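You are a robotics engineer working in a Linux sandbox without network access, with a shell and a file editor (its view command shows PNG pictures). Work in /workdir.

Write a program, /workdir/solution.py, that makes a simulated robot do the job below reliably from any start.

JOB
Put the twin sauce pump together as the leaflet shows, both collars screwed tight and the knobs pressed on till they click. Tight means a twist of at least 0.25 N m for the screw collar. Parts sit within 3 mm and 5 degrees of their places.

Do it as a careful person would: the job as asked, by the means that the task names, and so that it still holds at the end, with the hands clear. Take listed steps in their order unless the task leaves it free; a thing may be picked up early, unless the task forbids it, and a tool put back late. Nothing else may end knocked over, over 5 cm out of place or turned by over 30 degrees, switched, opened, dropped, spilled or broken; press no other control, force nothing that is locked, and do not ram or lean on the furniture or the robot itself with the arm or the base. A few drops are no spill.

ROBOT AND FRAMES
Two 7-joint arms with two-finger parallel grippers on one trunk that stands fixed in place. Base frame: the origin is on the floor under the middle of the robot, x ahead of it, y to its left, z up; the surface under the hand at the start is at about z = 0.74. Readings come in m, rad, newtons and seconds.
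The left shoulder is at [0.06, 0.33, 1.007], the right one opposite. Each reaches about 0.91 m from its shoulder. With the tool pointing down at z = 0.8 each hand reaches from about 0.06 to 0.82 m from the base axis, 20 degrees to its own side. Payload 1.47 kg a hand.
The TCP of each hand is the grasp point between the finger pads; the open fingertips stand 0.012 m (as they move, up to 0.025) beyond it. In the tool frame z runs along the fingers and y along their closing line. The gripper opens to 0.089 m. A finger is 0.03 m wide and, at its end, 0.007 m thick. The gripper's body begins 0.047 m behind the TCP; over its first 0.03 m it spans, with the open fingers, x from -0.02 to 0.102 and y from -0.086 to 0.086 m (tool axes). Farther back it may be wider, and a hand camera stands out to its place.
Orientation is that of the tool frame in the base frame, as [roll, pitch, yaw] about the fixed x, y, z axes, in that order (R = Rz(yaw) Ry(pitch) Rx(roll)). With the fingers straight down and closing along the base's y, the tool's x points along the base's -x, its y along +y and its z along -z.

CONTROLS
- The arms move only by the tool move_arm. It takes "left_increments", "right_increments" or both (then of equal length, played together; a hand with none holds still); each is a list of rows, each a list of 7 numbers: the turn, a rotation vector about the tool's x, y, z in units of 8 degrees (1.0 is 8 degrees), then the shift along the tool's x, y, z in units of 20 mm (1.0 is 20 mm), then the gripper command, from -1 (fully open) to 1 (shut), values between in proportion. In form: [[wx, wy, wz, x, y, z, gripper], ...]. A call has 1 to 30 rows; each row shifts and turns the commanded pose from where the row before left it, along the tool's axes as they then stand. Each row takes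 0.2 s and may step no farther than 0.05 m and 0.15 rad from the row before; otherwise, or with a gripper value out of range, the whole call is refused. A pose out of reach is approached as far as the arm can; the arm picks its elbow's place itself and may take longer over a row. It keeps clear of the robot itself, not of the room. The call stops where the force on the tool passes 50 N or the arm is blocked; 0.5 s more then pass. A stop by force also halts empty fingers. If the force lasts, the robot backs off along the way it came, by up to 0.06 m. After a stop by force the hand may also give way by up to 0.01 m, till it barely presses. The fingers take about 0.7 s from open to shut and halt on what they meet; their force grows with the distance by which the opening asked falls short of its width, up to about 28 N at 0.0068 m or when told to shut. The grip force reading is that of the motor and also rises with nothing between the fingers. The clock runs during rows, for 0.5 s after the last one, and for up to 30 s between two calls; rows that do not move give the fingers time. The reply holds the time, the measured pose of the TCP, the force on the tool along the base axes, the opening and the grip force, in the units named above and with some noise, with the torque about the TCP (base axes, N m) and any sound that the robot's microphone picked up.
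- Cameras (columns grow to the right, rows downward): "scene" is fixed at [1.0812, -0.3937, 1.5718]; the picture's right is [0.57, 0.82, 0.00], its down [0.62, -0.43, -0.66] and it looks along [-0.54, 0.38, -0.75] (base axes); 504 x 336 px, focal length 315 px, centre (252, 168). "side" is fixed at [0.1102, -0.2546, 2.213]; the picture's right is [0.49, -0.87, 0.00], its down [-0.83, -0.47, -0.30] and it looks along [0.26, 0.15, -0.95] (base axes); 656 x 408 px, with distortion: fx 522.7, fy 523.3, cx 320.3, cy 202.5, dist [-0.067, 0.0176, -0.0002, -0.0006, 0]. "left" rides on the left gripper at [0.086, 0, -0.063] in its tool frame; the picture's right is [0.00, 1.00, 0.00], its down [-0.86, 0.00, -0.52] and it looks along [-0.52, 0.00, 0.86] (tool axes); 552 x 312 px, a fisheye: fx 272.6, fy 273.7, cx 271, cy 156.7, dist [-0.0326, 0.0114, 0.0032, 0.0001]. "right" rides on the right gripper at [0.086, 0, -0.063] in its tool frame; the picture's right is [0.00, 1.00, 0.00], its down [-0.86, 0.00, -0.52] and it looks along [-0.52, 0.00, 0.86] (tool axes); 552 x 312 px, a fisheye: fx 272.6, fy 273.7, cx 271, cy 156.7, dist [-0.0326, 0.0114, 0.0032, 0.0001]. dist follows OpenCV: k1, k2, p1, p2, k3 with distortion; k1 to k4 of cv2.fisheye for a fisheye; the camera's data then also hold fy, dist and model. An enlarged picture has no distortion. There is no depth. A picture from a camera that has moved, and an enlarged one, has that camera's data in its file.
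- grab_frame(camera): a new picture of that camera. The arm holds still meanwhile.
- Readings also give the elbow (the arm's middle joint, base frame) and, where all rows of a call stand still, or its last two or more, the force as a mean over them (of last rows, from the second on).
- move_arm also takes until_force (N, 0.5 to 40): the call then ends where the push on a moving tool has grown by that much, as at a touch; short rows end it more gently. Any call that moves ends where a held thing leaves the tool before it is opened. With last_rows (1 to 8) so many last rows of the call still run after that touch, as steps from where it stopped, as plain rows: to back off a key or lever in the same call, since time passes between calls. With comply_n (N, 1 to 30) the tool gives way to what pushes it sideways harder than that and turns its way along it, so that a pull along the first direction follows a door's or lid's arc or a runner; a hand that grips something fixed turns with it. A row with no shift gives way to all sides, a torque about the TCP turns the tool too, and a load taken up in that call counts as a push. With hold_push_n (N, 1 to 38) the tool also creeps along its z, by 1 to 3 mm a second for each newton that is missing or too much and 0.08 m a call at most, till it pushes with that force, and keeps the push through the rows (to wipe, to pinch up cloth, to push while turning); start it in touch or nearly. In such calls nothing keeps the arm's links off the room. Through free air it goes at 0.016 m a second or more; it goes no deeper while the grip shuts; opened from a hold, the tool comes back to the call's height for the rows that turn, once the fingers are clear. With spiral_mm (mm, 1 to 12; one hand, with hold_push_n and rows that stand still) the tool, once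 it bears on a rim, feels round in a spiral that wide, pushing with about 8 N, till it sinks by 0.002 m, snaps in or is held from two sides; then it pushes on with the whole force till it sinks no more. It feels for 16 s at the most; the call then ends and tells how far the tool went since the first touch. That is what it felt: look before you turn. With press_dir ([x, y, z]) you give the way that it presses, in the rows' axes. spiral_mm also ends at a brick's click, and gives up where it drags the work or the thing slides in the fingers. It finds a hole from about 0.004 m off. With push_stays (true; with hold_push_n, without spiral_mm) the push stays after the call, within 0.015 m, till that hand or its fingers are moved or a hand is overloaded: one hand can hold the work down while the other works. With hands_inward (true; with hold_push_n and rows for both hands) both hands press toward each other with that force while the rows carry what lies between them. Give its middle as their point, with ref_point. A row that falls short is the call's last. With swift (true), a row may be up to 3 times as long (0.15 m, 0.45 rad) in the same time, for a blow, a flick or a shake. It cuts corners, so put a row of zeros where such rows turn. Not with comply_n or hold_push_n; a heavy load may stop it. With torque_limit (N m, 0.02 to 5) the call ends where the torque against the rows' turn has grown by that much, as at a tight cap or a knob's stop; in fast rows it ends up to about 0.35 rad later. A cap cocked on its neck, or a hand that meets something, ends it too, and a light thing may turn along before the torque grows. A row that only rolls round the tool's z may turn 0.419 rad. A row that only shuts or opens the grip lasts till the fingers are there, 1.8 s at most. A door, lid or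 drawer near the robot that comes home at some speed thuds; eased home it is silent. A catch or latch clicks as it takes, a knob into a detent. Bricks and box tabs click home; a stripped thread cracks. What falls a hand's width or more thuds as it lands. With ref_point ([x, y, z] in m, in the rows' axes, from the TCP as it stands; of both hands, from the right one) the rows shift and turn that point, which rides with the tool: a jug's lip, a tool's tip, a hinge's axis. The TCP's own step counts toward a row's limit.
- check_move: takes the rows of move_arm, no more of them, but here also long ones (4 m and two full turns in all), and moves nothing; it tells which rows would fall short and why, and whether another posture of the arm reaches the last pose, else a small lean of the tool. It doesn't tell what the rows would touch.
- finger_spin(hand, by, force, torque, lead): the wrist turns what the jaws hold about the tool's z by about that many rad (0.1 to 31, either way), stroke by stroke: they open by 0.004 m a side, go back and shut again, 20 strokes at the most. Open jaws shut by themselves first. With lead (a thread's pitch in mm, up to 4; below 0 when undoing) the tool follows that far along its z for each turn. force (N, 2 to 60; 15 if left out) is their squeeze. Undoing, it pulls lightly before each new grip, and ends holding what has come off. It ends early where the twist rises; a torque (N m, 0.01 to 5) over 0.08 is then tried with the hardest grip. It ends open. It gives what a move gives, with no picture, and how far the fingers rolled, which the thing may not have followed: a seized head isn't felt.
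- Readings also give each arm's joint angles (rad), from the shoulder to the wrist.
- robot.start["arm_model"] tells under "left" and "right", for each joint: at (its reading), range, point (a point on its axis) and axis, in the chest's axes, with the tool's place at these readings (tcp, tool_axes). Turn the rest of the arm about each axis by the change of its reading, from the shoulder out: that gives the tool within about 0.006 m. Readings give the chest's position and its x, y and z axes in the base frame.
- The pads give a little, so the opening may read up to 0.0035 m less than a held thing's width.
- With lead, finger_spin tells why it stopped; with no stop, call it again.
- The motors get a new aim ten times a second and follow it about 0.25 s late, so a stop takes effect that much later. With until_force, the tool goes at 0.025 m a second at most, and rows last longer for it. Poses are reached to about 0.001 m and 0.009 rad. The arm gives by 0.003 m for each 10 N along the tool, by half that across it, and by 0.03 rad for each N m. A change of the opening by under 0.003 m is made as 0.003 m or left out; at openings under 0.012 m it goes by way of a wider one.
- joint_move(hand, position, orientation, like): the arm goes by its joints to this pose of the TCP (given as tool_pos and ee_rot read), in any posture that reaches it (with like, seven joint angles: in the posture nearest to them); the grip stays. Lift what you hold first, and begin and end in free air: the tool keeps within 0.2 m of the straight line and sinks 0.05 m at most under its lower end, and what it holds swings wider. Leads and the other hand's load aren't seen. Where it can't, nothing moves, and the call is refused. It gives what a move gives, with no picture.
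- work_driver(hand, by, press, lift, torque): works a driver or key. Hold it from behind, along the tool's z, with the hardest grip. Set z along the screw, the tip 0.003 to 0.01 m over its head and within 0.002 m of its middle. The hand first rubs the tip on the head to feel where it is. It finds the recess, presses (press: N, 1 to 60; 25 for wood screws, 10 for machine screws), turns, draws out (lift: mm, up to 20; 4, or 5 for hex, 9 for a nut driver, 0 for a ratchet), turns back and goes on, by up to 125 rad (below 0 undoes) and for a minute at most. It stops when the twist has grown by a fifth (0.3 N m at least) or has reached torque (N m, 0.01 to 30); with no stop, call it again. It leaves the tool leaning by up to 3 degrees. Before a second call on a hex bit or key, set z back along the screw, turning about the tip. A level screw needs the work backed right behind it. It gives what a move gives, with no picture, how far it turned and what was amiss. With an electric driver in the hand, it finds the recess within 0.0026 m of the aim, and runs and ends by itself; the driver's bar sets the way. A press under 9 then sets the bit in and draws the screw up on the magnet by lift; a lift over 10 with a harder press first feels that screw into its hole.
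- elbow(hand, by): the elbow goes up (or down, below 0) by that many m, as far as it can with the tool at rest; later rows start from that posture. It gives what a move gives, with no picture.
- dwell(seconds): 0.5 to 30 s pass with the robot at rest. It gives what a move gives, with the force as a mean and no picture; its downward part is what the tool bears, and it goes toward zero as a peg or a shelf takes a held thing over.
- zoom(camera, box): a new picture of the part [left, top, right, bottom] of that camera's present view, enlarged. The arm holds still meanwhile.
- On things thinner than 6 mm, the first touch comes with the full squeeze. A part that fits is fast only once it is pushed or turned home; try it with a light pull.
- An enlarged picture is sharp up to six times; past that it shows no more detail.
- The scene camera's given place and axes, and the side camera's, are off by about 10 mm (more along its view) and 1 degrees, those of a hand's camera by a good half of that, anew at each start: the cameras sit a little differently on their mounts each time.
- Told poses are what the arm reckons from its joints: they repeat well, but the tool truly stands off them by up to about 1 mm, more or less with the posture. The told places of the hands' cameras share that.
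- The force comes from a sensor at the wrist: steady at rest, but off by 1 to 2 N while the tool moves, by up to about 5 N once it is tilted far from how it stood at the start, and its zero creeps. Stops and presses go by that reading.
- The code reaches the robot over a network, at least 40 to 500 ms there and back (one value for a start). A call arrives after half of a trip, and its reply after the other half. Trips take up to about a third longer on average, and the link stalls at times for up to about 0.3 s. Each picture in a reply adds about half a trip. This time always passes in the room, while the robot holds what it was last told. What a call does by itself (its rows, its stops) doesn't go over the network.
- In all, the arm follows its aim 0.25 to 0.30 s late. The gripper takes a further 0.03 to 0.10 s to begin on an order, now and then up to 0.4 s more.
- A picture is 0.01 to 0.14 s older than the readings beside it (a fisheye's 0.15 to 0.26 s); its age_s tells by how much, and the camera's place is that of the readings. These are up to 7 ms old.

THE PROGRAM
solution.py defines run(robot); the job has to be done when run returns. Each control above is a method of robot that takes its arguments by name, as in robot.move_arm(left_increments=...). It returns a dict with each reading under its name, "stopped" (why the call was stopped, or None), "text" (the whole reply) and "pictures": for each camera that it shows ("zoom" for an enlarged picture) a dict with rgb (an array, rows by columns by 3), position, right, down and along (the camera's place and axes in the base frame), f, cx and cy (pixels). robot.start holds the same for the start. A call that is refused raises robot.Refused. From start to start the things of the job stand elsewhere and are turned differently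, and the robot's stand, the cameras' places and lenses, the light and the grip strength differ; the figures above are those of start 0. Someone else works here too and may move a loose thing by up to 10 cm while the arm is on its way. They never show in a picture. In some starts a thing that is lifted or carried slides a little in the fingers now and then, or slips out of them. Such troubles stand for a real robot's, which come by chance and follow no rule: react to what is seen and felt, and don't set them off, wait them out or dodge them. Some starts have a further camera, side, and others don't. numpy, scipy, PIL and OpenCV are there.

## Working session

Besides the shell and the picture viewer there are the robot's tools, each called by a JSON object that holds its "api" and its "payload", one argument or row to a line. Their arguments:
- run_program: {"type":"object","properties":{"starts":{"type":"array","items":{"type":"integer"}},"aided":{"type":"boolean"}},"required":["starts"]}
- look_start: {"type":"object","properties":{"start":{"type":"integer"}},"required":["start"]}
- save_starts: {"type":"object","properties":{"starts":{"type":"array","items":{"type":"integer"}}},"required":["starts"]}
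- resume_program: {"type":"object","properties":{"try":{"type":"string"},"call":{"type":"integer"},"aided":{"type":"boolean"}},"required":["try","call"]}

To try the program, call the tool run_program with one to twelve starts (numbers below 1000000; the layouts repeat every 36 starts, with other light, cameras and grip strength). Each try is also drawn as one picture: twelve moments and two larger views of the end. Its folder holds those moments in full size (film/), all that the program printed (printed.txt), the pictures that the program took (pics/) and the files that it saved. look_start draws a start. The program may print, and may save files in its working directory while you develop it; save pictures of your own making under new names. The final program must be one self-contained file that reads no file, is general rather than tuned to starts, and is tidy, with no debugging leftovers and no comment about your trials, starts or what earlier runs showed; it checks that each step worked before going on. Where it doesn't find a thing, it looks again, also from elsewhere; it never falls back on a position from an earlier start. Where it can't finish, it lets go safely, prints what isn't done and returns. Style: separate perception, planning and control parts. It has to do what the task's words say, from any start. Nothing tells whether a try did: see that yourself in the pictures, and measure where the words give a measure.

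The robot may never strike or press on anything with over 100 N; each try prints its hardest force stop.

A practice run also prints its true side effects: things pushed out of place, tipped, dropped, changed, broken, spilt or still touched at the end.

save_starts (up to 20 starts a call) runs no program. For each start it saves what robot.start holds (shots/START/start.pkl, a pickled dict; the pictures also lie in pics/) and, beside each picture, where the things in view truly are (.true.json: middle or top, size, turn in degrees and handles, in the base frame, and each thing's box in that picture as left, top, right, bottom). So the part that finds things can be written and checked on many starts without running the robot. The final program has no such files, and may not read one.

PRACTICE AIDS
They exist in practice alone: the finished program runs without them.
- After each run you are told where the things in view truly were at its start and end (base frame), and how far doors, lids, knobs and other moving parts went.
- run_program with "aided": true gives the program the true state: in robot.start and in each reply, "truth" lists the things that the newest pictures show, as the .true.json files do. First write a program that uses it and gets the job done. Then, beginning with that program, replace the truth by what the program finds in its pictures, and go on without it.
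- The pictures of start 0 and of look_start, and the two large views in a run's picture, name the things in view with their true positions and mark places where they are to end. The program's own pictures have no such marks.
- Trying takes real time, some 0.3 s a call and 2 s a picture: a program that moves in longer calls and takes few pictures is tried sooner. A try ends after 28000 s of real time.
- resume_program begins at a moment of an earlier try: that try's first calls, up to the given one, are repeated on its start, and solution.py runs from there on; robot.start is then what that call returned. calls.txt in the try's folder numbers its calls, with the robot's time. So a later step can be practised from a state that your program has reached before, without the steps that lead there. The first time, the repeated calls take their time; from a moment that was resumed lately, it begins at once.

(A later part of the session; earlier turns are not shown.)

```bash
cd /workdir; cat src/h_*.py src/i_*.py src/k_*.py
```

```text
# ======================================================================================
# Planning: postures, routes and viewpoints
# ======================================================================================

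SWIVELS = np.array([0.0, 0.35, 0.7, 1.0, -0.35])
LINK_MARGIN = 15 * MM
TRAVEL_MARGIN = 20 * MM


class Space:
    """The room as one arm meets it: prisms for what stands there, spheres for the other arm."""

    def __init__(self, kinematics, prisms, other_arm):
        self.kinematics, self.prisms, self.other_arm = kinematics, prisms, other_arm

    def widened(self, margin):
        return Space(self.kinematics, self.prisms + (0, 0, 0, 0, 0, margin, 0), self.other_arm)

    def clearance(self, centres, radii):
        low, high = centres.reshape(-1, 3).min(0), centres.reshape(-1, 3).max(0)
        reach = self.prisms[:, 3:6].sum(1, keepdims=True) + 0.12
        near = ((self.prisms[:, :2] + reach > low[:2]) & (self.prisms[:, :2] - reach < high[:2])).all(1)
        return (prism_distance(self.prisms[near & (self.prisms[:, 6] > low[2] - 0.12)], centres) - radii).min(-1)

    def gap_to_other_arm(self, centres, radii):
        big, others = radii > 0.015, self.other_arm[self.other_arm[:, 3] > 0.01]
        apart = np.linalg.norm(centres[..., big, None, :] - others[:, :3], axis=-1)
        return (apart - others[:, 3] - radii[big, None]).min((-1, -2)) - 0.02

    def hand_clearance(self, poses, spheres):
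        return self.clearance(transform(poses, spheres[:, :3]), spheres[:, 3])

    def arm_clearance(self, joints):
        links = self.kinematics.link_spheres(joints)
        return np.minimum(self.clearance(*links), self.gap_to_other_arm(*links))

    def postures(self, paths):
        """For short paths of poses, one a row: the best joint angles along each, and their cost."""
        count, length = paths.shape[:2]
        joints, cost = np.zeros((count, length, 7)), np.full(count, np.inf)
        stretch = self.kinematics.stretch(paths).min(1)
        within = np.flatnonzero(stretch > 8 * MM)
        for swivel in SWIVELS:
            within = within[cost[within] > 0.4 * abs(swivel)]
            if not len(within):
                break
            tried, reached = self.kinematics.inverse(paths[within].reshape(-1, 4, 4), swivel)
            tried = tried.reshape(-1, length, 7)
            gap, slack = self.arm_clearance(tried).min(1), self.kinematics.slack(tried).min(1)
            smooth = np.abs(np.diff(tried, axis=1)).max((1, 2), initial=0) < 1.5
            price = 0.4 * abs(swivel) + 2 * shortfall(gap, 0.07) ** 2 + shortfall(slack, 0.35)
            better = reached.reshape(-1, length).all(1) & smooth & (gap > LINK_MARGIN) & (price < cost[within])
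            joints[within[better]], cost[within[better]] = tried[better], price[better]
        return joints, cost + shortfall(stretch, 0.035)

    def travel_clearance(self, joints, spheres):
        poses = self.kinematics.forward(joints)[2]
        hand = transform(poses, spheres[:, :3]), spheres[:, 3]
        return np.minimum.reduce([self.clearance(*hand), self.gap_to_other_arm(*hand), self.arm_clearance(joints)])

    def is_free(self, first, last, spheres):
        """Whether the joints can go evenly from one posture to the other."""
        joints = np.linspace(first, last, 8 + int(np.abs(last - first).max() / 0.06))
        places = self.kinematics.forward(joints)[2][:, :3, 3]
        detour = np.linalg.norm(places - np.linspace(places[0], places[-1], len(places)), axis=1).max()
        if detour > 0.16 or places[:, 2].min() < places[[0, -1], 2].min() - 0.04:
            return False
        gaps = self.travel_clearance(joints, spheres)
        return gaps.min() > min(TRAVEL_MARGIN, gaps[[0, -1]].min() - 2 * MM)

    def route(self, first, last, spheres):
        """Postures that lead from the first to the last through free air."""
        if self.is_free(first, last, spheres):
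            return [last]
        nodes = np.vstack([first, last, self.waypoints(first, last, spheres)])
        lengths = np.linalg.norm((nodes[:, None] - nodes) * [1, 1, 1, 1, 0.5, 0.5, 0.2], axis=-1) + 0.3
        checked = set()
        for _ in range(400):
            distance, towards = dijkstra(lengths, indices=1, return_predecessors=True)
            if np.isinf(distance[0]):
                break
            chain = [0]
            while chain[-1] != 1:
                chain.append(towards[chain[-1]])
            for a, b in zip(chain, chain[1:]):
                if (a, b) not in checked and not self.is_free(nodes[a], nodes[b], spheres):
                    lengths[a, b] = lengths[b, a] = 0
                    break
                checked.add((a, b))
            else:
                return list(nodes[chain[1:]])
        raise Trouble("no free route for the arm")

    def waypoints(self, first, last, spheres):
        """Free postures above both ends of a route, drawn in toward the shoulder by various amounts."""
        poses = []
        for end in self.kinematics.forward(np.array([first, last]))[2]:
            inward = unit((self.kinematics.shoulder + (0.2, -0.15 * self.kinematics.outward, 0) - end[:3, 3]) * (1, 1, 0))
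            for rise, pull, spin in itertools.product((0.03, 0.08, 0.16, 0.26), (0, 0.06, 0.16), (0, -1.5, 1.5)):
                poses.append(frame(end[:3, 3] + rise * UP + pull * inward, turn(UP, spin) @ end[:3, :3]))
        joints, cost = self.postures(np.array(poses)[:, None])
        joints = joints[np.isfinite(cost), 0]
        return joints[self.travel_clearance(joints, spheres) > TRAVEL_MARGIN] if len(joints) else joints

    def viewpoint(self, target, yaw, lean, distance):
        """The posture nearest to the wished one from which the camera sees the target, past open fingers."""
        changes = np.array(list(itertools.product(np.arange(-60, 61, 15), (-8, 0, 8, 16, 24), (0.8, 0.9, 1, 1.2))))
        rotations = pointing_down(yaw + changes[:, 0] * DEG, lean + changes[:, 1] * DEG)
        sight = CAMERA_POSE[:3, 3] + distance * changes[:, 2:] * (turn(LEFT, 10 * DEG - CAMERA_PITCH) @ UP)
        poses = frame(target - (rotations @ sight[..., None])[..., 0], rotations)
        joints, cost = self.postures(poses[:, None])
        cost += np.abs(changes - (0, 0, 1)) @ (1 / 40, 1 / 20, 4)
        cost[self.travel_clearance(joints[:, 0], gripper_spheres(FULL_OPENING)) < TRAVEL_MARGIN] = np.inf
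        return joints[cost.argmin(), 0] if np.isfinite(cost.min()) else None

    def overhead(self, target, near):
        """A posture, like the near one, in which the camera stands straight over the target."""
        stances = np.array(list(itertools.product(np.arange(0, 360, 20) * DEG, (0, 0.2, 0.4, 0.6), (0.13, 0.16, 0.19))))
        rotations = pointing_down(stances[:, 0], stances[:, 1])
        poses = frame(target + stances[:, 2:] * UP - rotations @ CAMERA_POSE[:3, 3], rotations)
        joints, cost = self.postures(poses[:, None])
        cost += np.linalg.norm(joints[:, 0] - near, axis=1)
        cost[self.travel_clearance(joints[:, 0], gripper_spheres(0.04)) < TRAVEL_MARGIN] = np.inf
        return joints[cost.argmin(), 0] if np.isfinite(cost.min()) else None


def shortfall(value, wanted):
    """0 where the value is at least the wanted one, rising to 1 as it falls to zero."""
    return np.clip(1 - value / wanted, 0, 1)


# ======================================================================================
# Planning: grasps
# ======================================================================================

LEANS = np.array([0, 10, 20, 30, 40, -10, -20]) * DEG
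HEADING_STEP = 10 * DEG
LONGEST_STROKE = 150 * DEG
FINGER_GAPS = np.array([9, 4.5]) * MM
ROOM_COSTS = ((1.2 * MM, np.inf), (3.5 * MM, 2.0), (7 * MM, 0.6))  # The cost of having less room beside the fingers.
LIFTS = np.array([0.05, 0.07, 0.09, 0.11, 0.13, 0.16, 0.2])


@dataclass
class Approach:
    """A straight way down to a pose of the hand, from a hover posture that lies lift above it."""
    hand: np.ndarray
    lift: float
    hover: np.ndarray
    opening: float
    stroke: float
    cost: float


@dataclass
class Plan:
    side: str
    thing: Thing
    seat: Seat
    hold: np.ndarray  # The tool's pose in the part's frame.
    pick: Approach
    place: Approach
    cost: float


def hand_on_part(handling, site, lean):
    """The tool's pose in the part's frame. A leaning hand takes the part near the pads' low corner."""
    x, y, heading = site
    aside = np.clip(30 * MM * np.sin(lean), -7 * MM, 7 * MM)
    height = handling.lowest + (15 * MM - abs(aside)) * abs(np.sin(lean))
    rotation = pointing_down(heading, lean)
    return frame((x, y, height) - rotation @ (-aside, 0, fingertip(handling.width)), rotation)


def grips(kind):
    """The tool's possible poses in the part's frame, and what each costs."""
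    handling = HANDLING[kind]
    options = list(itertools.product(handling.sites, LEANS))
    costs = [(lean / 0.6) ** 2 * (1 if lean > 0 else 5) + 0.3 * (site[0] != 0) + 0.4 * (kind is LID) * abs(np.cos(site[2]))
             for site, lean in options]
    return np.array([hand_on_part(handling, site, lean) for site, lean in options]), np.array(costs)


def finger_room(space, hands, width):
    """The cost of the room that the fingers have at each pose, and their best opening for going in or coming out."""
    costs = np.zeros((len(FINGER_GAPS), len(hands)))
    for cost, gap in zip(costs, FINGER_GAPS):
        spheres = gripper_spheres(width + 2 * gap)
        for margin, price in ROOM_COSTS:
            cost[(cost == 0) & (space.widened(margin).hand_clearance(hands, spheres) < 0)] = price
    costs[1] += 0.05
    return costs.min(0), width + 2 * FINGER_GAPS[costs.argmin(0)]


def free_strokes(usable):
    """For each heading in each row: how far the hand can turn on clockwise through usable headings."""
    ahead = np.array([np.roll(usable, -k, axis=1) for k in range(round(LONGEST_STROKE / HEADING_STEP) + 1)])
    return (np.cumprod(ahead, axis=0).sum(0) - 1) * HEADING_STEP


def approaches(space, kind, pose, holds, placing):
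    """For each hold, the best approach to the part at the pose, over the turns that leave it the same; or None."""
    handling = HANDLING[kind]
    turns = np.arange(0, 2 * np.pi - 0.01, 2 * np.pi / kind.symmetry if kind.symmetry else HEADING_STEP)
    hands = (pose @ upright(yaw=-turns) @ holds[:, None]).reshape(-1, 4, 4)
    hold_of = np.repeat(np.arange(len(holds)), len(turns))
    cost, (opening, lift, stroke) = np.full(len(hands), np.inf), np.zeros((3, len(hands)))
    usable = np.flatnonzero(space.kinematics.stretch(hands) > 0)
    if len(usable):
        cost[usable], opening[usable] = finger_room(space, hands[usable], handling.width)
    least_lift = handling.entry - handling.release + 40 * MM if placing else 0
    for i in np.unique(hold_of[np.isfinite(cost)]):
        usable = np.flatnonzero(np.isfinite(cost) & (hold_of == i))
        spheres = laden_spheres(kind, holds[i], opening[usable].max())
        clear = (space.hand_clearance(raised(hands[usable][:, None], LIFTS), spheres) > 22 * MM) & (LIFTS >= least_lift)
        lift[usable] = LIFTS[clear.argmax(1)]
        cost[usable[~clear.any(1)]] = np.inf
    usable, hovers = np.flatnonzero(np.isfinite(cost)), np.zeros((len(hands), 7))
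    if len(usable):
        joints, posture_cost = space.postures(np.stack([raised(hands[usable], lift[usable]), hands[usable]], 1))
        hovers[usable], cost[usable] = joints[:, 0], cost[usable] + posture_cost
    if placing and kind is COLLAR:
        stroke = free_strokes(cost.reshape(len(holds), -1) < 2.5).ravel()
        cost += np.where(stroke > 25 * DEG, 3 * shortfall(stroke, LONGEST_STROKE), np.inf)
    best = cost.reshape(len(holds), -1).argmin(1) + len(turns) * np.arange(len(holds))
    return [Approach(hands[i], lift[i], hovers[i], opening[i], stroke[i], cost[i]) if np.isfinite(cost[i]) else None for i in best]


def laden_spheres(kind, hold, opening):
    return np.vstack([gripper_spheres(opening), place_spheres(underside(kind), np.linalg.inv(hold))])


def plans(spaces, things, seats):
    """For each pair of a thing and a seat, the cheapest way to bring it there with one of the arms."""
    kind, best = things[0].kind, {}
    holds, hold_costs = grips(kind)
    for side, space in spaces.items():
        picks = {thing: approaches(space, kind, thing.pose, holds, False) for thing in things}
        if not any(map(any, picks.values())):
            continue
        places = {seat: approaches(space, kind, raised(seat.pose, HANDLING[kind].release), holds, True) for seat in seats}
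        for thing, seat in itertools.product(things, seats):
            for hold, hold_cost, pick, place in zip(holds, hold_costs, picks[thing], places[seat]):
                if pick and place:
                    plan = Plan(side, thing, seat, hold, pick, place, hold_cost + pick.cost + place.cost)
                    best[thing, seat] = min(plan, best.get((thing, seat), plan), key=lambda p: p.cost)
    return list(best.values())


def next_plan(options):
    """The plan that is cheapest together with the best one that it leaves for the other seat."""
    def total(plan):
        rest = [other.cost for other in options if other.thing is not plan.thing and other.seat is not plan.seat]
        return 1.01 * plan.cost + min(rest, default=100)
    return min(options, key=total)


# ======================================================================================
# Control
# ======================================================================================

class Link:
    """The connection to the robot; it keeps the newest readings."""

    def __init__(self, robot):
        self.robot, self.readings = robot, dict(robot.start)

    def call(self, control, **arguments):
        try:
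            reply = getattr(self.robot, control)(**arguments)
        except self.robot.Refused as refusal:
            raise Trouble(f"{control} was refused: {refusal}") from refusal
        self.readings.update(reply)
        return reply


class Arm:
    """One arm with its gripper and camera. Rows are relative, so the commanded pose is tracked here."""

    def __init__(self, link, side):
        self.link, self.side = link, side
        self.kinematics = Kinematics(link.readings, side)
        self.camera = Camera(link.readings["pictures"][side])
        self.aim = self.pose
        self.asked_opening = self.opening

    def reading(self, name):
        return np.array(self.link.readings[f"{self.side}_{name}"], float)

    @property
    def pose(self):
        return frame(self.reading("tool_pos"), Rotation.from_euler("xyz", self.reading("ee_rot")).as_matrix())

    @property
    def joints(self):
        return self.reading("joint angles")

    @property
    def opening(self):
        return float(self.reading("opening"))

    def spheres(self):
        return np.vstack([np.column_stack(self.kinematics.link_spheres(self.joints)),
                          place_spheres(gripper_spheres(self.opening), self.pose)])

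    def row(self, start, end):
        step = np.linalg.inv(start) @ end
        grip = np.clip(1 - 2 * self.asked_opening / FULL_OPENING, -1, 1)
        return [*map(float, rotation_vector(step[:3, :3]) / (8 * DEG)), *map(float, step[:3, 3] / 0.02), float(grip)]

    def follow(self, poses, **options):
        """Moves through the poses, one a row, and returns the last reply; a stop ends the move."""
        for first in range(0, len(poses), 30):
            path = [self.aim, *poses[first:first + 30]]
            rows = [self.row(start, end) for start, end in zip(path, path[1:])]
            reply = self.link.call("move_arm", **{f"{self.side}_increments": rows}, **options)
            self.aim = self.pose if reply["stopped"] or "hold_push_n" in options else path[-1]
            if reply["stopped"]:
                break
        return reply

    def move(self, target, step=0.02, **options):
        """Moves in a straight line, by at most step a row."""
        shift = target[:3, 3] - self.aim[:3, 3]
        rotation = rotation_vector(self.aim[:3, :3].T @ target[:3, :3])
        count = int(max(np.linalg.norm(shift) / step, np.linalg.norm(rotation) / 0.1)) + 1
        parts = np.arange(1, count + 1)[:, None] / count
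        return self.follow(frame(self.aim[:3, 3] + parts * shift, self.aim[:3, :3] @ rotation_matrix(parts * rotation)), **options)

    def set_opening(self, opening):
        self.asked_opening = opening
        return self.follow([self.aim])

    def swing(self, joints):
        """Goes by the joints to a posture."""
        pose = self.kinematics.forward(joints)[2]
        angles = Rotation.from_matrix(pose[:3, :3]).as_euler("xyz")
        reply = self.link.call("joint_move", hand=self.side, position=pose[:3, 3].tolist(),
                               orientation=angles.tolist(), like=joints.tolist())
        self.aim = self.pose if reply["stopped"] else pose
        return reply

    def photograph(self, points, hidden_by):
        reply = self.link.call("zoom", camera=self.side, box=self.camera.zoom_box(self.pose, points))
        return Picture(reply["pictures"]["zoom"], self.camera, hidden_by)

    def rest(self, seconds=0.5):
        return self.link.call("dwell", seconds=seconds)
```

```bash
cd /workdir; cat src/l_*.py src/m_*.py src/n_*.py
```

```text
class Cell:
    """Both arms in their room: free moves and pictures."""

    def __init__(self, robot):
        self.link = Link(robot)
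        self.arms = {side: Arm(self.link, side) for side in ("left", "right")}
        self.scene = Scene([Picture(robot.start["pictures"][side], arm.camera, self.spheres()) for side, arm in self.arms.items()])
        self.parked = {}
        self.active = None

    def spheres(self):
        return np.vstack([arm.spheres() for arm in self.arms.values()])

    def space(self, arm, without=None):
        other = self.arms["right" if arm.side == "left" else "left"]
        return Space(arm.kinematics, self.scene.prisms(without), self.parked.get(other.side, other.spheres()))

    def travel(self, arm, joints, spheres=None):
        """Takes the arm through free air to a posture, once the other arm is out of its way."""
        if self.active not in (arm, None):
            self.park(self.active)
        self.active = arm
        spheres = gripper_spheres(arm.opening) if spheres is None else spheres
        for posture in self.space(arm).route(arm.joints, joints, spheres):
            expect_free(arm.swing(posture))
        arm.rest()

    def park(self, arm):
        outward = arm.kinematics.outward
        poses = frame((0.30, 0.27 if outward > 0 else -0.36, 1.18), pointing_down(outward * np.array([90, 120, 150]) * DEG, 0))
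        joints, cost = self.space(arm).postures(poses[:, None])
        self.travel(arm, joints[cost.argmin(), 0])
        self.parked[arm.side], self.active = arm.spheres(), None

    def close_up(self, arm, points, margin=12 * MM):
        return arm.photograph(np.vstack([points + margin * axis for axis in (AHEAD, -AHEAD, LEFT, -LEFT)]), self.spheres())

    def views(self, arm, target, radius, stances):
        """Pictures of the target from each yaw, lean and distance that the arm can come near to."""
        pictures = []
        for yaw, lean, distance in stances:
            joints = self.space(arm).viewpoint(target, arm.kinematics.outward * yaw * DEG, lean * DEG, distance)
            if joints is not None:
                self.travel(arm, joints)
                pictures.append(arm.photograph(target + radius * ring_round(target - (arm.pose @ CAMERA_POSE)[:3, 3], 12), self.spheres()))
        return pictures


def expect_free(reply):
    if reply["stopped"]:
        raise Trouble(f"a free move was stopped: {reply['stopped']}")


# ======================================================================================
# Control: taking and fitting parts
# ======================================================================================

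TOUCH = 4.0
SNAP_FORCE = 20.0
SEATED_WITHIN = 2 * MM
FEELING = np.vstack([(0, 0, 0), 0.9 * MM * ring_round(UP, 4)[[0, 2, 1, 3]] @ turn(UP, 45 * DEG), 1.7 * MM * ring_round(UP, 4)[[0, 2, 1, 3]]])
THREAD_PITCH = 3 * MM
TIGHT, TIGHT_ENOUGH = 0.42, 0.3


def pick(cell, plan):
    """Takes the part and lifts it clear."""
    arm, thing, approach = cell.arms[plan.side], plan.thing, plan.pick
    hand_on_thing = np.linalg.inv(thing.pose) @ approach.hand
    cell.travel(arm, approach.hover)
    there = cell.scene.confirm(thing, cell.close_up(arm, thing.hull))
    cell.scene.things.remove(thing)
    if not there:
        raise Trouble(f"the {thing.kind.name} is not where it was")
    hand = thing.pose @ hand_on_thing
    arm.asked_opening = approach.opening
    arm.follow([raised(hand, approach.lift)] * 3)
    expect_free(arm.move(hand, until_force=TOUCH))
    arm.set_opening(0)
    expect_held(arm, thing.kind)
    expect_free(arm.move(raised(hand, approach.lift), 0.012))
    expect_held(arm, thing.kind)


def holds(arm, kind):
    width = HANDLING[kind].width
    return arm.asked_opening == 0 and abs(arm.opening - width) < min(3.5 * MM, 0.6 * width)


def expect_held(arm, kind):
    if not holds(arm, kind):
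        raise Trouble(f"the fingers do not hold the {kind.name}")


def place(cell, plan):
    """Carries the part to its seat, fits it there and leaves the hand hovering over it."""
    arm, thing, seat, approach = cell.arms[plan.side], plan.thing, plan.seat, plan.place
    kind, handling = thing.kind, HANDLING[thing.kind]
    part_on_seat = np.linalg.inv(seat.pose) @ approach.hand @ np.linalg.inv(plan.hold)
    grasp = np.linalg.inv(plan.hold)
    cell.travel(arm, approach.hover, laden_spheres(kind, plan.hold, handling.width))
    for _ in range(3):
        expect_held(arm, kind)
        grasp, sway = sight(cell, arm, seat, grasp)
        goal = seat.pose @ part_on_seat
        if insert(arm, kind, grasp, goal, sway):
            break
        arm.move(raised(goal @ np.linalg.inv(grasp), approach.lift), 0.012)
    else:
        raise Trouble(f"the {kind.name} does not go home")
    if kind is COLLAR:
        screw(arm, seat.pose, approach)
    if kind is KNOB:
        snap(arm)
    arm.set_opening(approach.opening)
    thing.pose, thing.assembled, seat.thing = seat.pose, True, thing
    cell.scene.things.append(thing)
    expect_free(arm.move(raised(arm.aim, approach.lift), 0.012))
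    if kind not in (BALL, SPRING):
        pose = locate_seated(kind, seat.pose, cell.close_up(arm, thing.hull), cell.scene.blockers(thing))
        thing.pose = upright((*pose[:2, 3], seat.pose[2, 3]), yaw_of(pose))
    if kind in (BALL, SPRING, BARREL):
        mouth = (thing if kind is BARREL else seat.base.thing).position + 108 * MM * UP
        cell.travel(arm, cell.space(arm).overhead(mouth, arm.joints))
        cell.close_up(arm, mouth[None], 22 * MM)


def sight(cell, arm, seat, grasp):
    """Measures the part in the fingers and what it goes onto. Gives the part's pose in the tool frame, and how far its guide stands aside."""
    held = Thing(seat.kind, arm.pose @ grasp)
    held.pose = locate_held(held.kind, held.pose, arm.pose, cell.close_up(arm, held.hull))
    bases = [base.thing for base in (seat.base, seat.guide) if base]
    picture = cell.close_up(arm, np.vstack([base.hull[base.hull[:, 2] > base.hull[:, 2].max() - 45 * MM] for base in bases])).hiding(held.hull)
    for base in bases:
        if not cell.scene.confirm(base, picture):
            raise Trouble(f"the {base.kind.name} is not where it was")
    return np.linalg.inv(arm.pose) @ held.pose, (bases[-1].position - bases[0].position) * (1, 1, 0)


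def descent(top, bottom, narrows):
    """Heights for the rows of a way down; they lie close together where the part may meet something."""
    heights = [top]
    while heights[-1] > bottom:
        careful = any(-2 * MM < heights[-1] - narrow < 5.5 * MM for narrow in narrows)
        heights.append(max(heights[-1] - (1.2 * MM if careful else 4 * MM), bottom))
    return np.array(heights)


def insert(arm, kind, grasp, goal, sway):
    """Lowers the part to the goal, feeling round for the way wherever it catches. Tells whether it got there."""
    handling = HANDLING[kind]
    narrows = np.array(handling.narrows) - handling.release
    hand = goal @ np.linalg.inv(grasp)
    height = max(handling.entry - handling.release, 0) + 4 * MM
    bottom = -2.5 * MM if np.isclose(narrows, 0).any() else 0.0
    arm.move(raised(hand, arm.aim[2, 3] - hand[2, 3]))
    expect_free(arm.move(frame(sway) @ raised(hand, height), until_force=TOUCH))
    lag = 0.7 * ((arm.aim - arm.pose) @ grasp)[:3, 3] * (1, 1, 0)
    for aside in FEELING @ goal[:3, :3].T:
        heights = descent(height, bottom, narrows)[:, None]
        path = frame(heights * UP + np.clip(heights / 0.05, 0, 1) * sway + lag + aside) @ hand
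        if aside.any():
            arm.follow([raised(arm.aim, 3 * MM), path[0]])
        arm.follow(path, until_force=TOUCH)
        expect_held(arm, kind)
        height = arm.pose[2, 3] - hand[2, 3]
        if height < SEATED_WITHIN:
            return True
        height += 3 * MM
    return False


def snap(arm):
    """Presses the knob down on its rod until it clicks."""
    reply = arm.follow(raised(arm.aim, -np.arange(1, 9) * MM), until_force=SNAP_FORCE)
    if "snap" not in reply["text"] and "click" not in reply["text"]:
        raise Trouble("the knob does not click")


def screw(arm, seat, approach):
    """Turns the collar, which rests on its thread, clockwise in strokes until it is tight."""
    start = raised(arm.aim, -1 * MM)
    axis, lowest = frame(seat[:3, 3]), start[2, 3] - 1.8 * MM
    turned = 0.0
    while turned < 3.2 * 2 * np.pi:
        angles = np.linspace(0, approach.stroke, int(approach.stroke / 0.07) + 2)[1:]
        helix = axis @ upright(np.outer(-angles / (2 * np.pi) * THREAD_PITCH, UP), -angles) @ np.linalg.inv(axis) @ start
        reply = arm.follow(helix, torque_limit=TIGHT)
        if reply["stopped"]:
            arm.rest()
            return
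        turned += approach.stroke
        arm.set_opening(approach.opening)
        start = raised(start, max(-approach.stroke / (2 * np.pi) * THREAD_PITCH, lowest - start[2, 3]))
        expect_free(arm.follow(axis @ upright(yaw=np.linspace(-approach.stroke, 0, int(approach.stroke / 0.14) + 2)) @ np.linalg.inv(axis) @ start))
        arm.set_opening(0)
    raise Trouble("the collar does not get tight")


# ======================================================================================
# The job
# ======================================================================================

# Yaw, lean and distance of the hand camera.
OVERVIEWS = ((200, 10, 0.5), (100, 0, 0.5), (20, 0, 0.5))
STAND_VIEWS = ((200, 10, 0.42), (270, 0, 0.30), (170, 25, 0.26), (90, -10, 0.26), (20, 0, 0.32))
WIDE_VIEWS = ((-35, 0, 0.48), (40, 0, 0.48), (120, 0, 0.48), (190, 15, 0.48))
NEAR_VIEWS = ((0, 0, 0.36), (100, 0, 0.36), (200, 15, 0.36))
OTHER_VIEWS = ((0, 0, 0.42), (80, 0, 0.42), (160, 10, 0.42), (240, 10, 0.42))


def survey(cell):
    """Calibrates both hand cameras on the stand and finds everything on the table."""
    scene, pictures, stands = cell.scene, [], []
    middle = np.array([*scene.table.mean(0), TABLE_HEIGHT + 0.02])
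    cell.park(cell.arms["right"])
    for arm in cell.arms.values():
        wide, stand = [], None
        for stance in OVERVIEWS:
            wide += cell.views(arm, middle - 0.04 * AHEAD, 0.32, [stance])
            stand = find_stand(wide[-1], scene.table) if wide else None
            if stand is not None:
                break
        else:
            raise Trouble("the stand is nowhere to be seen")
        close = cell.views(arm, stand[:3, 3] + 0.02 * UP, 0.15, STAND_VIEWS)
        wide += cell.views(arm, middle + (-0.05, 0.28 * arm.kinematics.outward, 0), 0.34, WIDE_VIEWS)
        stands.append(calibrate(arm.camera, stand, close, wide))
        pictures += wide
    cell.park(arm)
    scene.table, scene.height = find_table(pictures, TABLE_HEIGHT), np.mean(stands, 0)[2, 3]
    scene.things.append(Thing(STAND, upright((*np.mean(stands, 0)[:2, 3], scene.height), yaw_of(stands[0])), assembled=True))
    scene.update(pictures)


def look_again(cell, kind, place):
    """Looks for a thing of the kind: round the place where it was last seen, then all over the table."""
    middle = np.array([*cell.scene.table.mean(0), cell.scene.height + 0.02])
    if place is not None:
        target = np.array([*place[:2], middle[2]])
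        arm = cell.arms["left" if target[1] > 0.03 else "right"]
        cell.scene.update(cell.views(arm, target, 0.19, NEAR_VIEWS))
    if kind in cell.scene.missing():
        cell.scene.update([picture for arm in cell.arms.values() for picture in
                           cell.views(arm, middle + (-0.05, 0.2 * arm.kinematics.outward, 0), 0.3, OTHER_VIEWS)])


def fill(cell, seats):
    """Does one step of the leaflet."""
    troubles, last_seen = 0, None
    while empty := [seat for seat in seats if seat.thing is None]:
        kind, plan = empty[0].kind, None
        try:
            if kind in cell.scene.missing():
                look_again(cell, kind, last_seen)
            things = cell.scene.loose(kind)
            if not things:
                raise Trouble(f"no {kind.name} was found")
            options = plans({side: cell.space(arm) for side, arm in cell.arms.items()}, things, [seat for seat in empty if seat.kind is kind])
            if not options:
                raise Trouble(f"there is no way to bring the {kind.name} to its place")
            plan = next_plan(options)
            last_seen = plan.thing.position
            pick(cell, plan)
            place(cell, plan)
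        except Trouble as trouble:
            print(f"Trouble: {trouble}")
            troubles += 1
            if troubles > 2 or plan is None or holds(cell.active, kind):
                raise
            cell.active.set_opening(plan.pick.opening)
            cell.active.move(raised(cell.active.aim, max(0.0, cell.scene.height + 0.15 - cell.active.aim[2, 3])))


def run(robot):
    cell = Cell(robot)
    try:
        survey(cell)
        for seats in leaflet_steps(cell.scene.all(STAND)[0]):
            fill(cell, seats)
        cell.park(cell.active)
    except Trouble as trouble:
        print("Not done:", trouble)
```

```bash
cd /workdir; cat dev/log.py dev/rl.py dev/sh.py dev/t11.py dev/cmp.py dev/ed.py dev/build.py dev/t8.py dev/t10.py dev/t9.py; ls runs; ls runs/016_start0 | head -30
```

```text
# ---- dev logging wrapper
import pickle as _pk, sys as _sys, time as _tm, traceback as _tb, os as _os, re as _re
_LOG=[]; _N=[0]; _CELL=[None]; _F=open('dev.txt','w',buffering=1)
def _say(*a): print(f'[{_N[0]}]',*a,file=_F)
def _mm(v): return np.round(np.asarray(v)*1000,1).tolist()
def _d(a,b):
    "pose b against a, base axes"
    return f"d{_mm((b-a)[:3,3])} r{np.round(np.degrees(rotation_vector(b[:3,:3]@a[:3,:3].T)),1).tolist()}"
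_call=Link.call
def _c(self,control,**k):
    r=_call(self,control,**k); _N[0]+=1
    side=k.get('hand') or k.get('camera') or ('left' if 'left_increments' in k else 'right' if 'right_increments' in k else None)
    _LOG.append(dict(n=_N[0],call=control,args=k,reply={a:b for a,b in r.items() if a!='pictures'}))
    heard=_re.findall(r'heard.*',r['text'])
    if r.get('stopped') or heard: _say('  ',control,side,'STOP' ,(r.get('stopped') or '').split(';')[0].replace('the force on the tool changed by as much as was asked','touch').replace('stopped in ','')[:110],heard,side and (_mm(r[side+'_tool_pos']),np.round(r[side+'_ft_force'],1).tolist(),np.round(r[side+'_ft_torque'],2).tolist(),_mm(r[side+'_opening'])))
    return r
Link.call=_c
_pinit=Picture.__init__
def _pi(self,data,camera,spheres):
    _pinit(self,data,camera,spheres); self.n=_N[0]
    f=_sys._getframe(1); names=[]
    while f and len(names)<6: names.append(f.f_code.co_name); f=f.f_back
    _LOG.append(dict(n=_N[0],pic={**{k:v for k,v in data.items() if k!='rgb'},'png':cv2.imencode('.png',data['rgb'])[1]},mount=camera.mount.copy(),cam=id(camera),spheres=spheres,stack=names))
Picture.__init__=_pi
def _wrap(name,after,owner=None):
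    f=getattr(owner,name) if owner else globals()[name]
    def g(*a,**k):
        before=after(None,*a,**k) if getattr(after,'pre',0) else None
        r=f(*a,**k); after((r,before) if getattr(after,'pre',0) else r,*a,**k); return r
    if owner: setattr(owner,name,g)
    else: globals()[name]=g
def _held(r,kind,expected,hand,picture):
    _LOG.append(dict(n=picture.n,fit='held',kind=kind.name,prior=expected,pose=r,hand=hand))
    i=np.linalg.inv(hand); _say('held',kind.name,_d(i@expected,i@r),'sup %.2f'%support(kind.edges,r,[picture]))
_wrap('locate_held',_held)
def _seated(r,kind,seat,picture,blockers):
    _LOG.append(dict(n=picture.n,fit='seated',kind=kind.name,prior=seat,pose=r,blockers=blockers))
    _say('seated',kind.name,_d(seat,r),'sup %.2f col %.2f'%(support(kind.edges,r,[picture],blockers),colour_share(kind,r,[picture])))
_wrap('locate_seated',_seated)
def _conf(r,scene,thing,picture):
    if r is None: return thing.pose.copy()
    ok,old=r; b=scene.blockers(thing)
    _LOG.append(dict(n=picture.n,fit='confirm',kind=thing.kind.name,prior=old,pose=thing.pose.copy(),blockers=b,ok=ok,assembled=thing.assembled,free=np.packbits(picture.free>0)))
    _say('confirm',thing.kind.name,ok,_d(old,thing.pose),'sup %.2f col %.2f'%(support(thing.kind.edges,thing.pose,[picture],b,.8*MM),colour_share(thing.kind,thing.pose,[picture])))
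_conf.pre=1; _wrap('confirm',_conf,Scene)
def _upd(r,scene,pictures,*a,**k):
    _LOG.append(dict(n=_N[0],things=[(t.kind.name,t.pose.copy(),t.assembled) for t in scene.things],table=scene.table,pics=[p.n for p in pictures],height=scene.height))
    _say('update',' '.join(f"{t.kind.name}{np.round(t.position[:2]*1000).astype(int).tolist()}" for t in scene.things if not t.assembled),'missing',[k.name for k in scene.missing()],'height',_mm(scene.height))
_wrap('update',_upd,Scene)
def _cal(r,camera,stand,close,wide):
    _LOG.append(dict(n=_N[0],calibrated=id(camera),mount=camera.mount.copy())); _say('calibrate',_d(stand,r),'mount',_d(np.eye(4),camera.mount),'sup %.2f'%support(STAND.edges,r,close))
_wrap('calibrate',_cal)
def _np(p,options): _say('PLAN',p.thing.kind.name,p.side,'lean %.0f cost %.1f/%.1f open %.0f/%.0f lift %.2f/%.2f'%(np.degrees(np.arcsin(p.hold[2,0])),p.pick.cost,p.place.cost,p.pick.opening*1000,p.place.opening*1000,p.pick.lift,p.place.lift),'clock',_CELL[0].link.readings['clock'])
_wrap('next_plan',_np)
def _ins(r,arm,kind,grasp,goal,sway): _say('insert',r,_d(goal,arm.pose@grasp),'F',np.round(arm.reading('ft_force'),1).tolist(),'sway',_mm(sway[:2]))
_wrap('insert',_ins)
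_wrap('screw',lambda r,arm,*a:_say('screwed',_mm(arm.pose[:3,3]),arm.reading('ft_force').round(1).tolist(),arm.reading('ft_torque').round(2).tolist()))
_wrap('__init__',lambda r,cell,robot:_CELL.__setitem__(0,cell),Cell)
_print=print
def print(*a,**k):
    _print(*a,**k)
    if 'file' not in k: _say('PRINT',*a)
_run=run
def run(robot):
    t=_tm.time()
    try: _run(robot)
    except Exception: print(_tb.format_exc()[-900:])
    finally:
        _say('END wall',round(_tm.time()-t),'cpu',round(_tm.process_time()),'clock',_CELL[0].link.readings['clock'])
        _pk.dump(dict(log=_LOG,start=dict(robot.start),cams={id(a.camera):s for s,a in _CELL[0].arms.items()}),open('log.pkl','wb'))
"run log access"
from build import S
import pickle,glob,numpy as np,cv2
from mont import mont
KINDS={k.name:k for k in vars(S).values() if isinstance(k,S.Kind)}
class Run:
    def __init__(s,name):
        s.dir=sorted(glob.glob(f'/workdir/runs/{name}'+('' if 'start' in name else '*')))[0]; d=pickle.load(open(s.dir+'/log.pkl','rb')); s.log=d['log']; s.start=d['start']; s.side=d['cams']
        s.cams={i:S.Camera(d['start']['pictures'][h]) for i,h in d['cams'].items()} if 'arm_model' in d['start'] else None
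        for l in s.log:
            if 'calibrated' in l: s.cams[l['calibrated']].mount=l['mount']
        s.pics={l['n']:l for l in s.log if 'pic' in l}; s.calls={l['n']:l for l in s.log if 'call' in l}; s.fits=[l for l in s.log if 'fit' in l]
    def pic(s,n):
        l=s.pics[n]; return S.Picture(dict(l['pic'],rgb=cv2.imdecode(l['pic']['png'],1)),s.cams[l['cam']],l['spheres'])
    def fitpic(s,f):
        p=s.pic(f['n'])
        if 'free' in f: p.free=np.unpackbits(f['free'])[:p.free.size].reshape(p.free.shape).astype(np.float32)
        return p
def draw(pic,items,k=1,blockers=S.NO_PRISMS,mask=True):
    im=np.clip(pic.rgb,0,255)
    if mask: im=im.copy(); im[cv2.morphologyEx(pic.free,cv2.MORPH_GRADIENT,np.ones((2,2)))>0]=(0,255,255)
    im=cv2.resize(im.astype(np.uint8),None,fx=k,fy=k,interpolation=cv2.INTER_CUBIC)
    for edges,pose in items:
        for u in S.Outline(edges,pose,pic,blockers).pixels: cv2.circle(im,tuple(int(x) for x in ((u+.5)*k-.5)*16),20,(255,0,255),-1,cv2.LINE_AA,4)
    return im
def show(R,ns,cols=3,size=(500,500)):
    F=[f for f in R.fits if f['n'] in ns]
    mont([draw(R.fitpic(f),[(KINDS[f['kind']].edges,f['pose'])],1,f.get('blockers',S.NO_PRISMS)) for f in F],cols,size,labels=[f"{f['n']} {f['fit']} {f['kind']}" for f in F])
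if __name__=='__main__':
    import sys; R=Run(sys.argv[1]); show(R,eval(sys.argv[2]),*(eval(a) for a in sys.argv[3:]))
from rl import *
import sys
ims=[];L=[]
for a in sys.argv[3:]:
    name,ns=a.split(':'); R=Run(name if 'start' in name else name.replace('_','_start'))
    for n in eval('['+ns+']'):
        F=[f for f in R.fits if f['n']==n]
        if F: ims.append(draw(R.fitpic(F[0]),[(KINDS[f['kind']].edges,f['pose']) for f in F],1,F[-1].get('blockers',S.NO_PRISMS))); L.append(f"{name} {n} {F[0]['fit']} {F[0]['kind']}")
        else: ims.append(draw(R.pic(n),[])); L.append(f'{name} {n}')
mont(ims,int(sys.argv[1]),(int(sys.argv[2]),)*2,labels=L)
"refit logged fits with current code, compare with truth"
from rl import *
from data import KN
import sys
CEN={S.STAND:(0,0,22),S.TRAY:(0,0,9),S.RED_TUB:(0,0,47.5),S.BROWN_TUB:(0,0,47.5),S.LID:(0,-33,16.3),S.BARREL:(0,0,54),S.BALL:(0,0,8),S.SPRING:(0,0,18),S.PLUNGER:(0,0,37.5),S.COLLAR:(0,0,8),S.KNOB:(0,0,9)}
for name in sys.argv[1:]:
    R=Run(name.replace('_','_start')); out=[]
    for f in R.fits:
        k=KINDS[f['kind']]; T=[t for t in R.calls[f['n']]['reply'].get('truth',[]) if getattr(S,KN[t['name']]) is k]; pic=R.fitpic(f); b=f.get('blockers',S.NO_PRISMS)
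        if f['fit']=='held': pose=S.locate_held(k,f['prior'],f['hand'],pic)
        elif f['fit']=='seated': pose=S.locate_seated(k,f['prior'],pic,b)
        else: pose=S.settle(k,f['prior'],[pic],b,.006)
        p=S.transform(pose,np.array([CEN[k]])*.001)[0]
        if T:
            e=min((p-t['centre'] for t in T),key=np.linalg.norm)*1000
            out.append(f"{f['n']}{f['fit'][0]} {k.name[:3]} ({e[0]:.1f} {e[1]:.1f} {e[2]:.1f}) s{100*S.support(k.edges,pose,[pic],b):.0f}")
    print(name,' | '.join(out))
from rl import *
from data import KN
import sys
for name in sys.argv[1:]:
    R=Run(name.replace('_','_start')); print('==',name,[l[:110] for l in open(R.dir+'/dev.txt') if 'calibrate' in l]); out=[]
    for f in R.fits:
        k=KINDS[f['kind']]; T=[t for t in R.calls[f['n']]['reply'].get('truth',[]) if getattr(S,KN[t['name']]) is k]
        c={S.STAND:(0,0,22),S.TRAY:(0,0,9),S.RED_TUB:(0,0,47.5),S.BROWN_TUB:(0,0,47.5),S.LID:(0,-33,16.3),S.BARREL:(0,0,54),S.BALL:(0,0,8),S.SPRING:(0,0,18),S.PLUNGER:(0,0,37.5),S.COLLAR:(0,0,8),S.KNOB:(0,0,9)}[k]
        p=S.transform(f['pose'],np.array([c])*.001)[0]; pic=R.pic(f['n']); v=pic.pose[:3,2]
        if T:
            e=min((p-t['centre'] for t in T),key=np.linalg.norm)*1000
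            out.append(f"{f['n']} {R.side[R.pics[f['n']]['cam']][0]} {f['fit'][:4]} {k.name[:5]} ({e[0]:.1f} {e[1]:.1f} {e[2]:.1f}) v{np.degrees(np.arctan2(v[1],v[0])):.0f}")
    print(' | '.join(out))
def sub(p,a,b,n=1):
    p=p if p[0]=='/' else '/workdir/src/'+p; t=open(p).read(); assert a in t,(p,a); open(p,'w').write(t.replace(a,b) if n==0 else t.replace(a,b,n))
def between(p,a,b,new):
    p=p if p[0]=='/' else '/workdir/src/'+p; t=open(p).read(); i=t.index(a); j=t.index(b,i) if b else len(t); open(p,'w').write(t[:i]+new+t[j:])
"build.py [extra files...] : joins src/*.py (+ extras) into solution.py; `from build import S` gives the namespace"
import glob,sys,types
def text(extra=()): return ''.join(open(f).read() for f in sorted(glob.glob('/workdir/src/*.py'))+list(extra)).rstrip('\n')+'\n'
if __name__=='__main__':
    t=text(sys.argv[1:]); compile(t,'solution','exec'); open('/workdir/solution.py','w').write(t); print(t.count('\n'),'lines')
else:
    open('/tmp/sol_dev.py','w').write(text()); sys.path.insert(0,'/tmp'); import sol_dev as S
from data import *
import time,sys
ORDER=[(S.STAND,1),(S.LEAFLET,1),(S.RED_TUB,1),(S.BROWN_TUB,1),(S.RACK,2),(S.TRAY,1),(S.LID,2),(S.BARREL,2),(S.COLLAR,2),(S.KNOB,2),(S.BALL,2),(S.PLUNGER,2),(S.SPRING,2)]
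OUT={}
for s in eval(sys.argv[1]) if len(sys.argv)>1 else STARTS:
    P,T,st,d=fast(s); W=P['left','wide']+P['right','wide']; t0=time.time()
    B=S.find_table(W,.74); M=S.TableMap(W,B,(st['left'][2,3]+st['right'][2,3])/2); known=[]; txt=''
    for k,n in ORDER:
        t1=time.time(); f=S.find(k,M,known,n); known+=f[:n]
        tr=[true_pose(t) for t in T if getattr(S,KN[t['name']]) is k]
        err=max([min([np.linalg.norm((p-x.pose)[:2,3]) for x in f[:n]],default=1)+(min(abs(S.wrap(S.yaw_of(p)-S.yaw_of(x.pose),2*np.pi/k.symmetry)) for x in f[:n])>.05 if k.symmetry and f else 0) for p in tr],default=0)
        txt+=f"{k.name[:4]} {' '.join(f'{x.rating*100:.0f}' for x in f[:n])}{'/%.0f'%(f[n].rating*100) if len(f)>n else ''}{' !!%.0f'%(err*1000) if err>.003 or len(f)<n else ''}|"
    print(s,round(time.time()-t0),txt); OUT[s]=(B,[(x.kind.name,x.pose) for x in known])
if len(sys.argv)==1: pickle.dump(OUT,open('scenes.pkl','wb'))
from data import *
import time
for s in STARTS:
    P,T,_,d=load(s,False); st=tpose([t for t in T if 'stand' in t['name']][0]); tab=pickle.load(open('scenes.pkl','rb'))[s][0]; out=[]; t0=time.time()
    for h in('left','right'):
        for p in P[h,'wide'][-1:]+P[h,'stand'][:1]:
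            r=S.find_stand(p,tab); out.append(None if r is None else (np.round((r-st)[:2,3]*1000).astype(int).tolist(),round(np.degrees(S.wrap(S.yaw_of(r)-S.yaw_of(st))))))
    print(s,round(time.time()-t0),out)
from data import *
import time,sys
KINDS={k.name:k for k in vars(S).values() if isinstance(k,S.Kind)}
SC=pickle.load(open('scenes.pkl','rb'))
def parked(K,o):
    P=S.frame((.30,.27 if o>0 else -.36,1.18),S.pointing_down(o*np.array([120])*S.DEG,0)); q,ok=K.inverse(P,0.); q=q[0]
    return np.vstack([np.column_stack(K.link_spheres(q)),S.place_spheres(S.gripper_spheres(.089),P[0])])
for s in eval(sys.argv[1]) if len(sys.argv)>1 else STARTS:
    T,L=SC[s]; things=[S.Thing(KINDS[n],p) for n,p in L]; st=camu.start(s)
    tr=camu.truth(s)
    things=[t for t in things if t.kind not in (S.BALL,S.SPRING)]+[S.Thing(getattr(S,KN[t['name']]),true_pose(t)) for t in tr if t['name'] in('valve ball','spring')]
    K={h:S.Kinematics(st,h) for h in('left','right')}; other={'left':parked(K['right'],-1),'right':parked(K['left'],1)}
    mid=T.mean(0); half=(T[1]-T[0])/2; room=np.array([[*mid,0,*half,0,.74],[.5,T[1,1]+1,0,2,1,0,3]]); t0=time.time(); txt=''
    for step in S.leaflet_steps(things[0]):
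        while any(x.thing is None for x in step):
            kind=[x for x in step if x.thing is None][0].kind; seats=[x for x in step if x.thing is None and x.kind is kind]
            loose=[t for t in things if t.kind is kind and not t.assembled]
            sp={h:S.Space(K[h],np.vstack([room,S.prisms_of(things)]),other[h]) for h in K}
            o=S.plans(sp,loose,seats) if loose else []
            if not o:
                txt+=f' !!{kind.name}({len(loose)})'; th=loose[0] if loose else S.Thing(kind,np.eye(4)); seat=seats[0]
            else:
                p=S.next_plan(o); th,seat=p.thing,p.seat; lean=np.degrees(np.arcsin(p.hold[:3,0]@S.UP))
                if p.cost>1.5 or kind is S.COLLAR: txt+=f" {kind.name[:4]}:{p.side[0]}{lean:.0f}/{p.pick.cost:.1f}/{p.place.cost:.1f}"+(f"s{np.degrees(p.place.stroke):.0f}" if kind is S.COLLAR else '')
            th.pose=seat.pose; th.assembled=True; seat.thing=th
    print(s,round(time.time()-t0),txt,flush=True)
003_start0
004_start0
005_start0
006_start0
007_start0
008_start0
009_start0
010_start0
011_start0
012_start0
012_start28
013_start12
013_start14
013_start15
013_start19
013_start21
013_start22
013_start25
013_start27
013_start31
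013_start4
013_start6
013_start9
014_start0
015_start0
016_start0
016_start1
016_start2
016_start22
017_start3
017_start6
calls.txt
dev.txt
film
film.png
log.pkl
pics
printed.txt
solution.py
```

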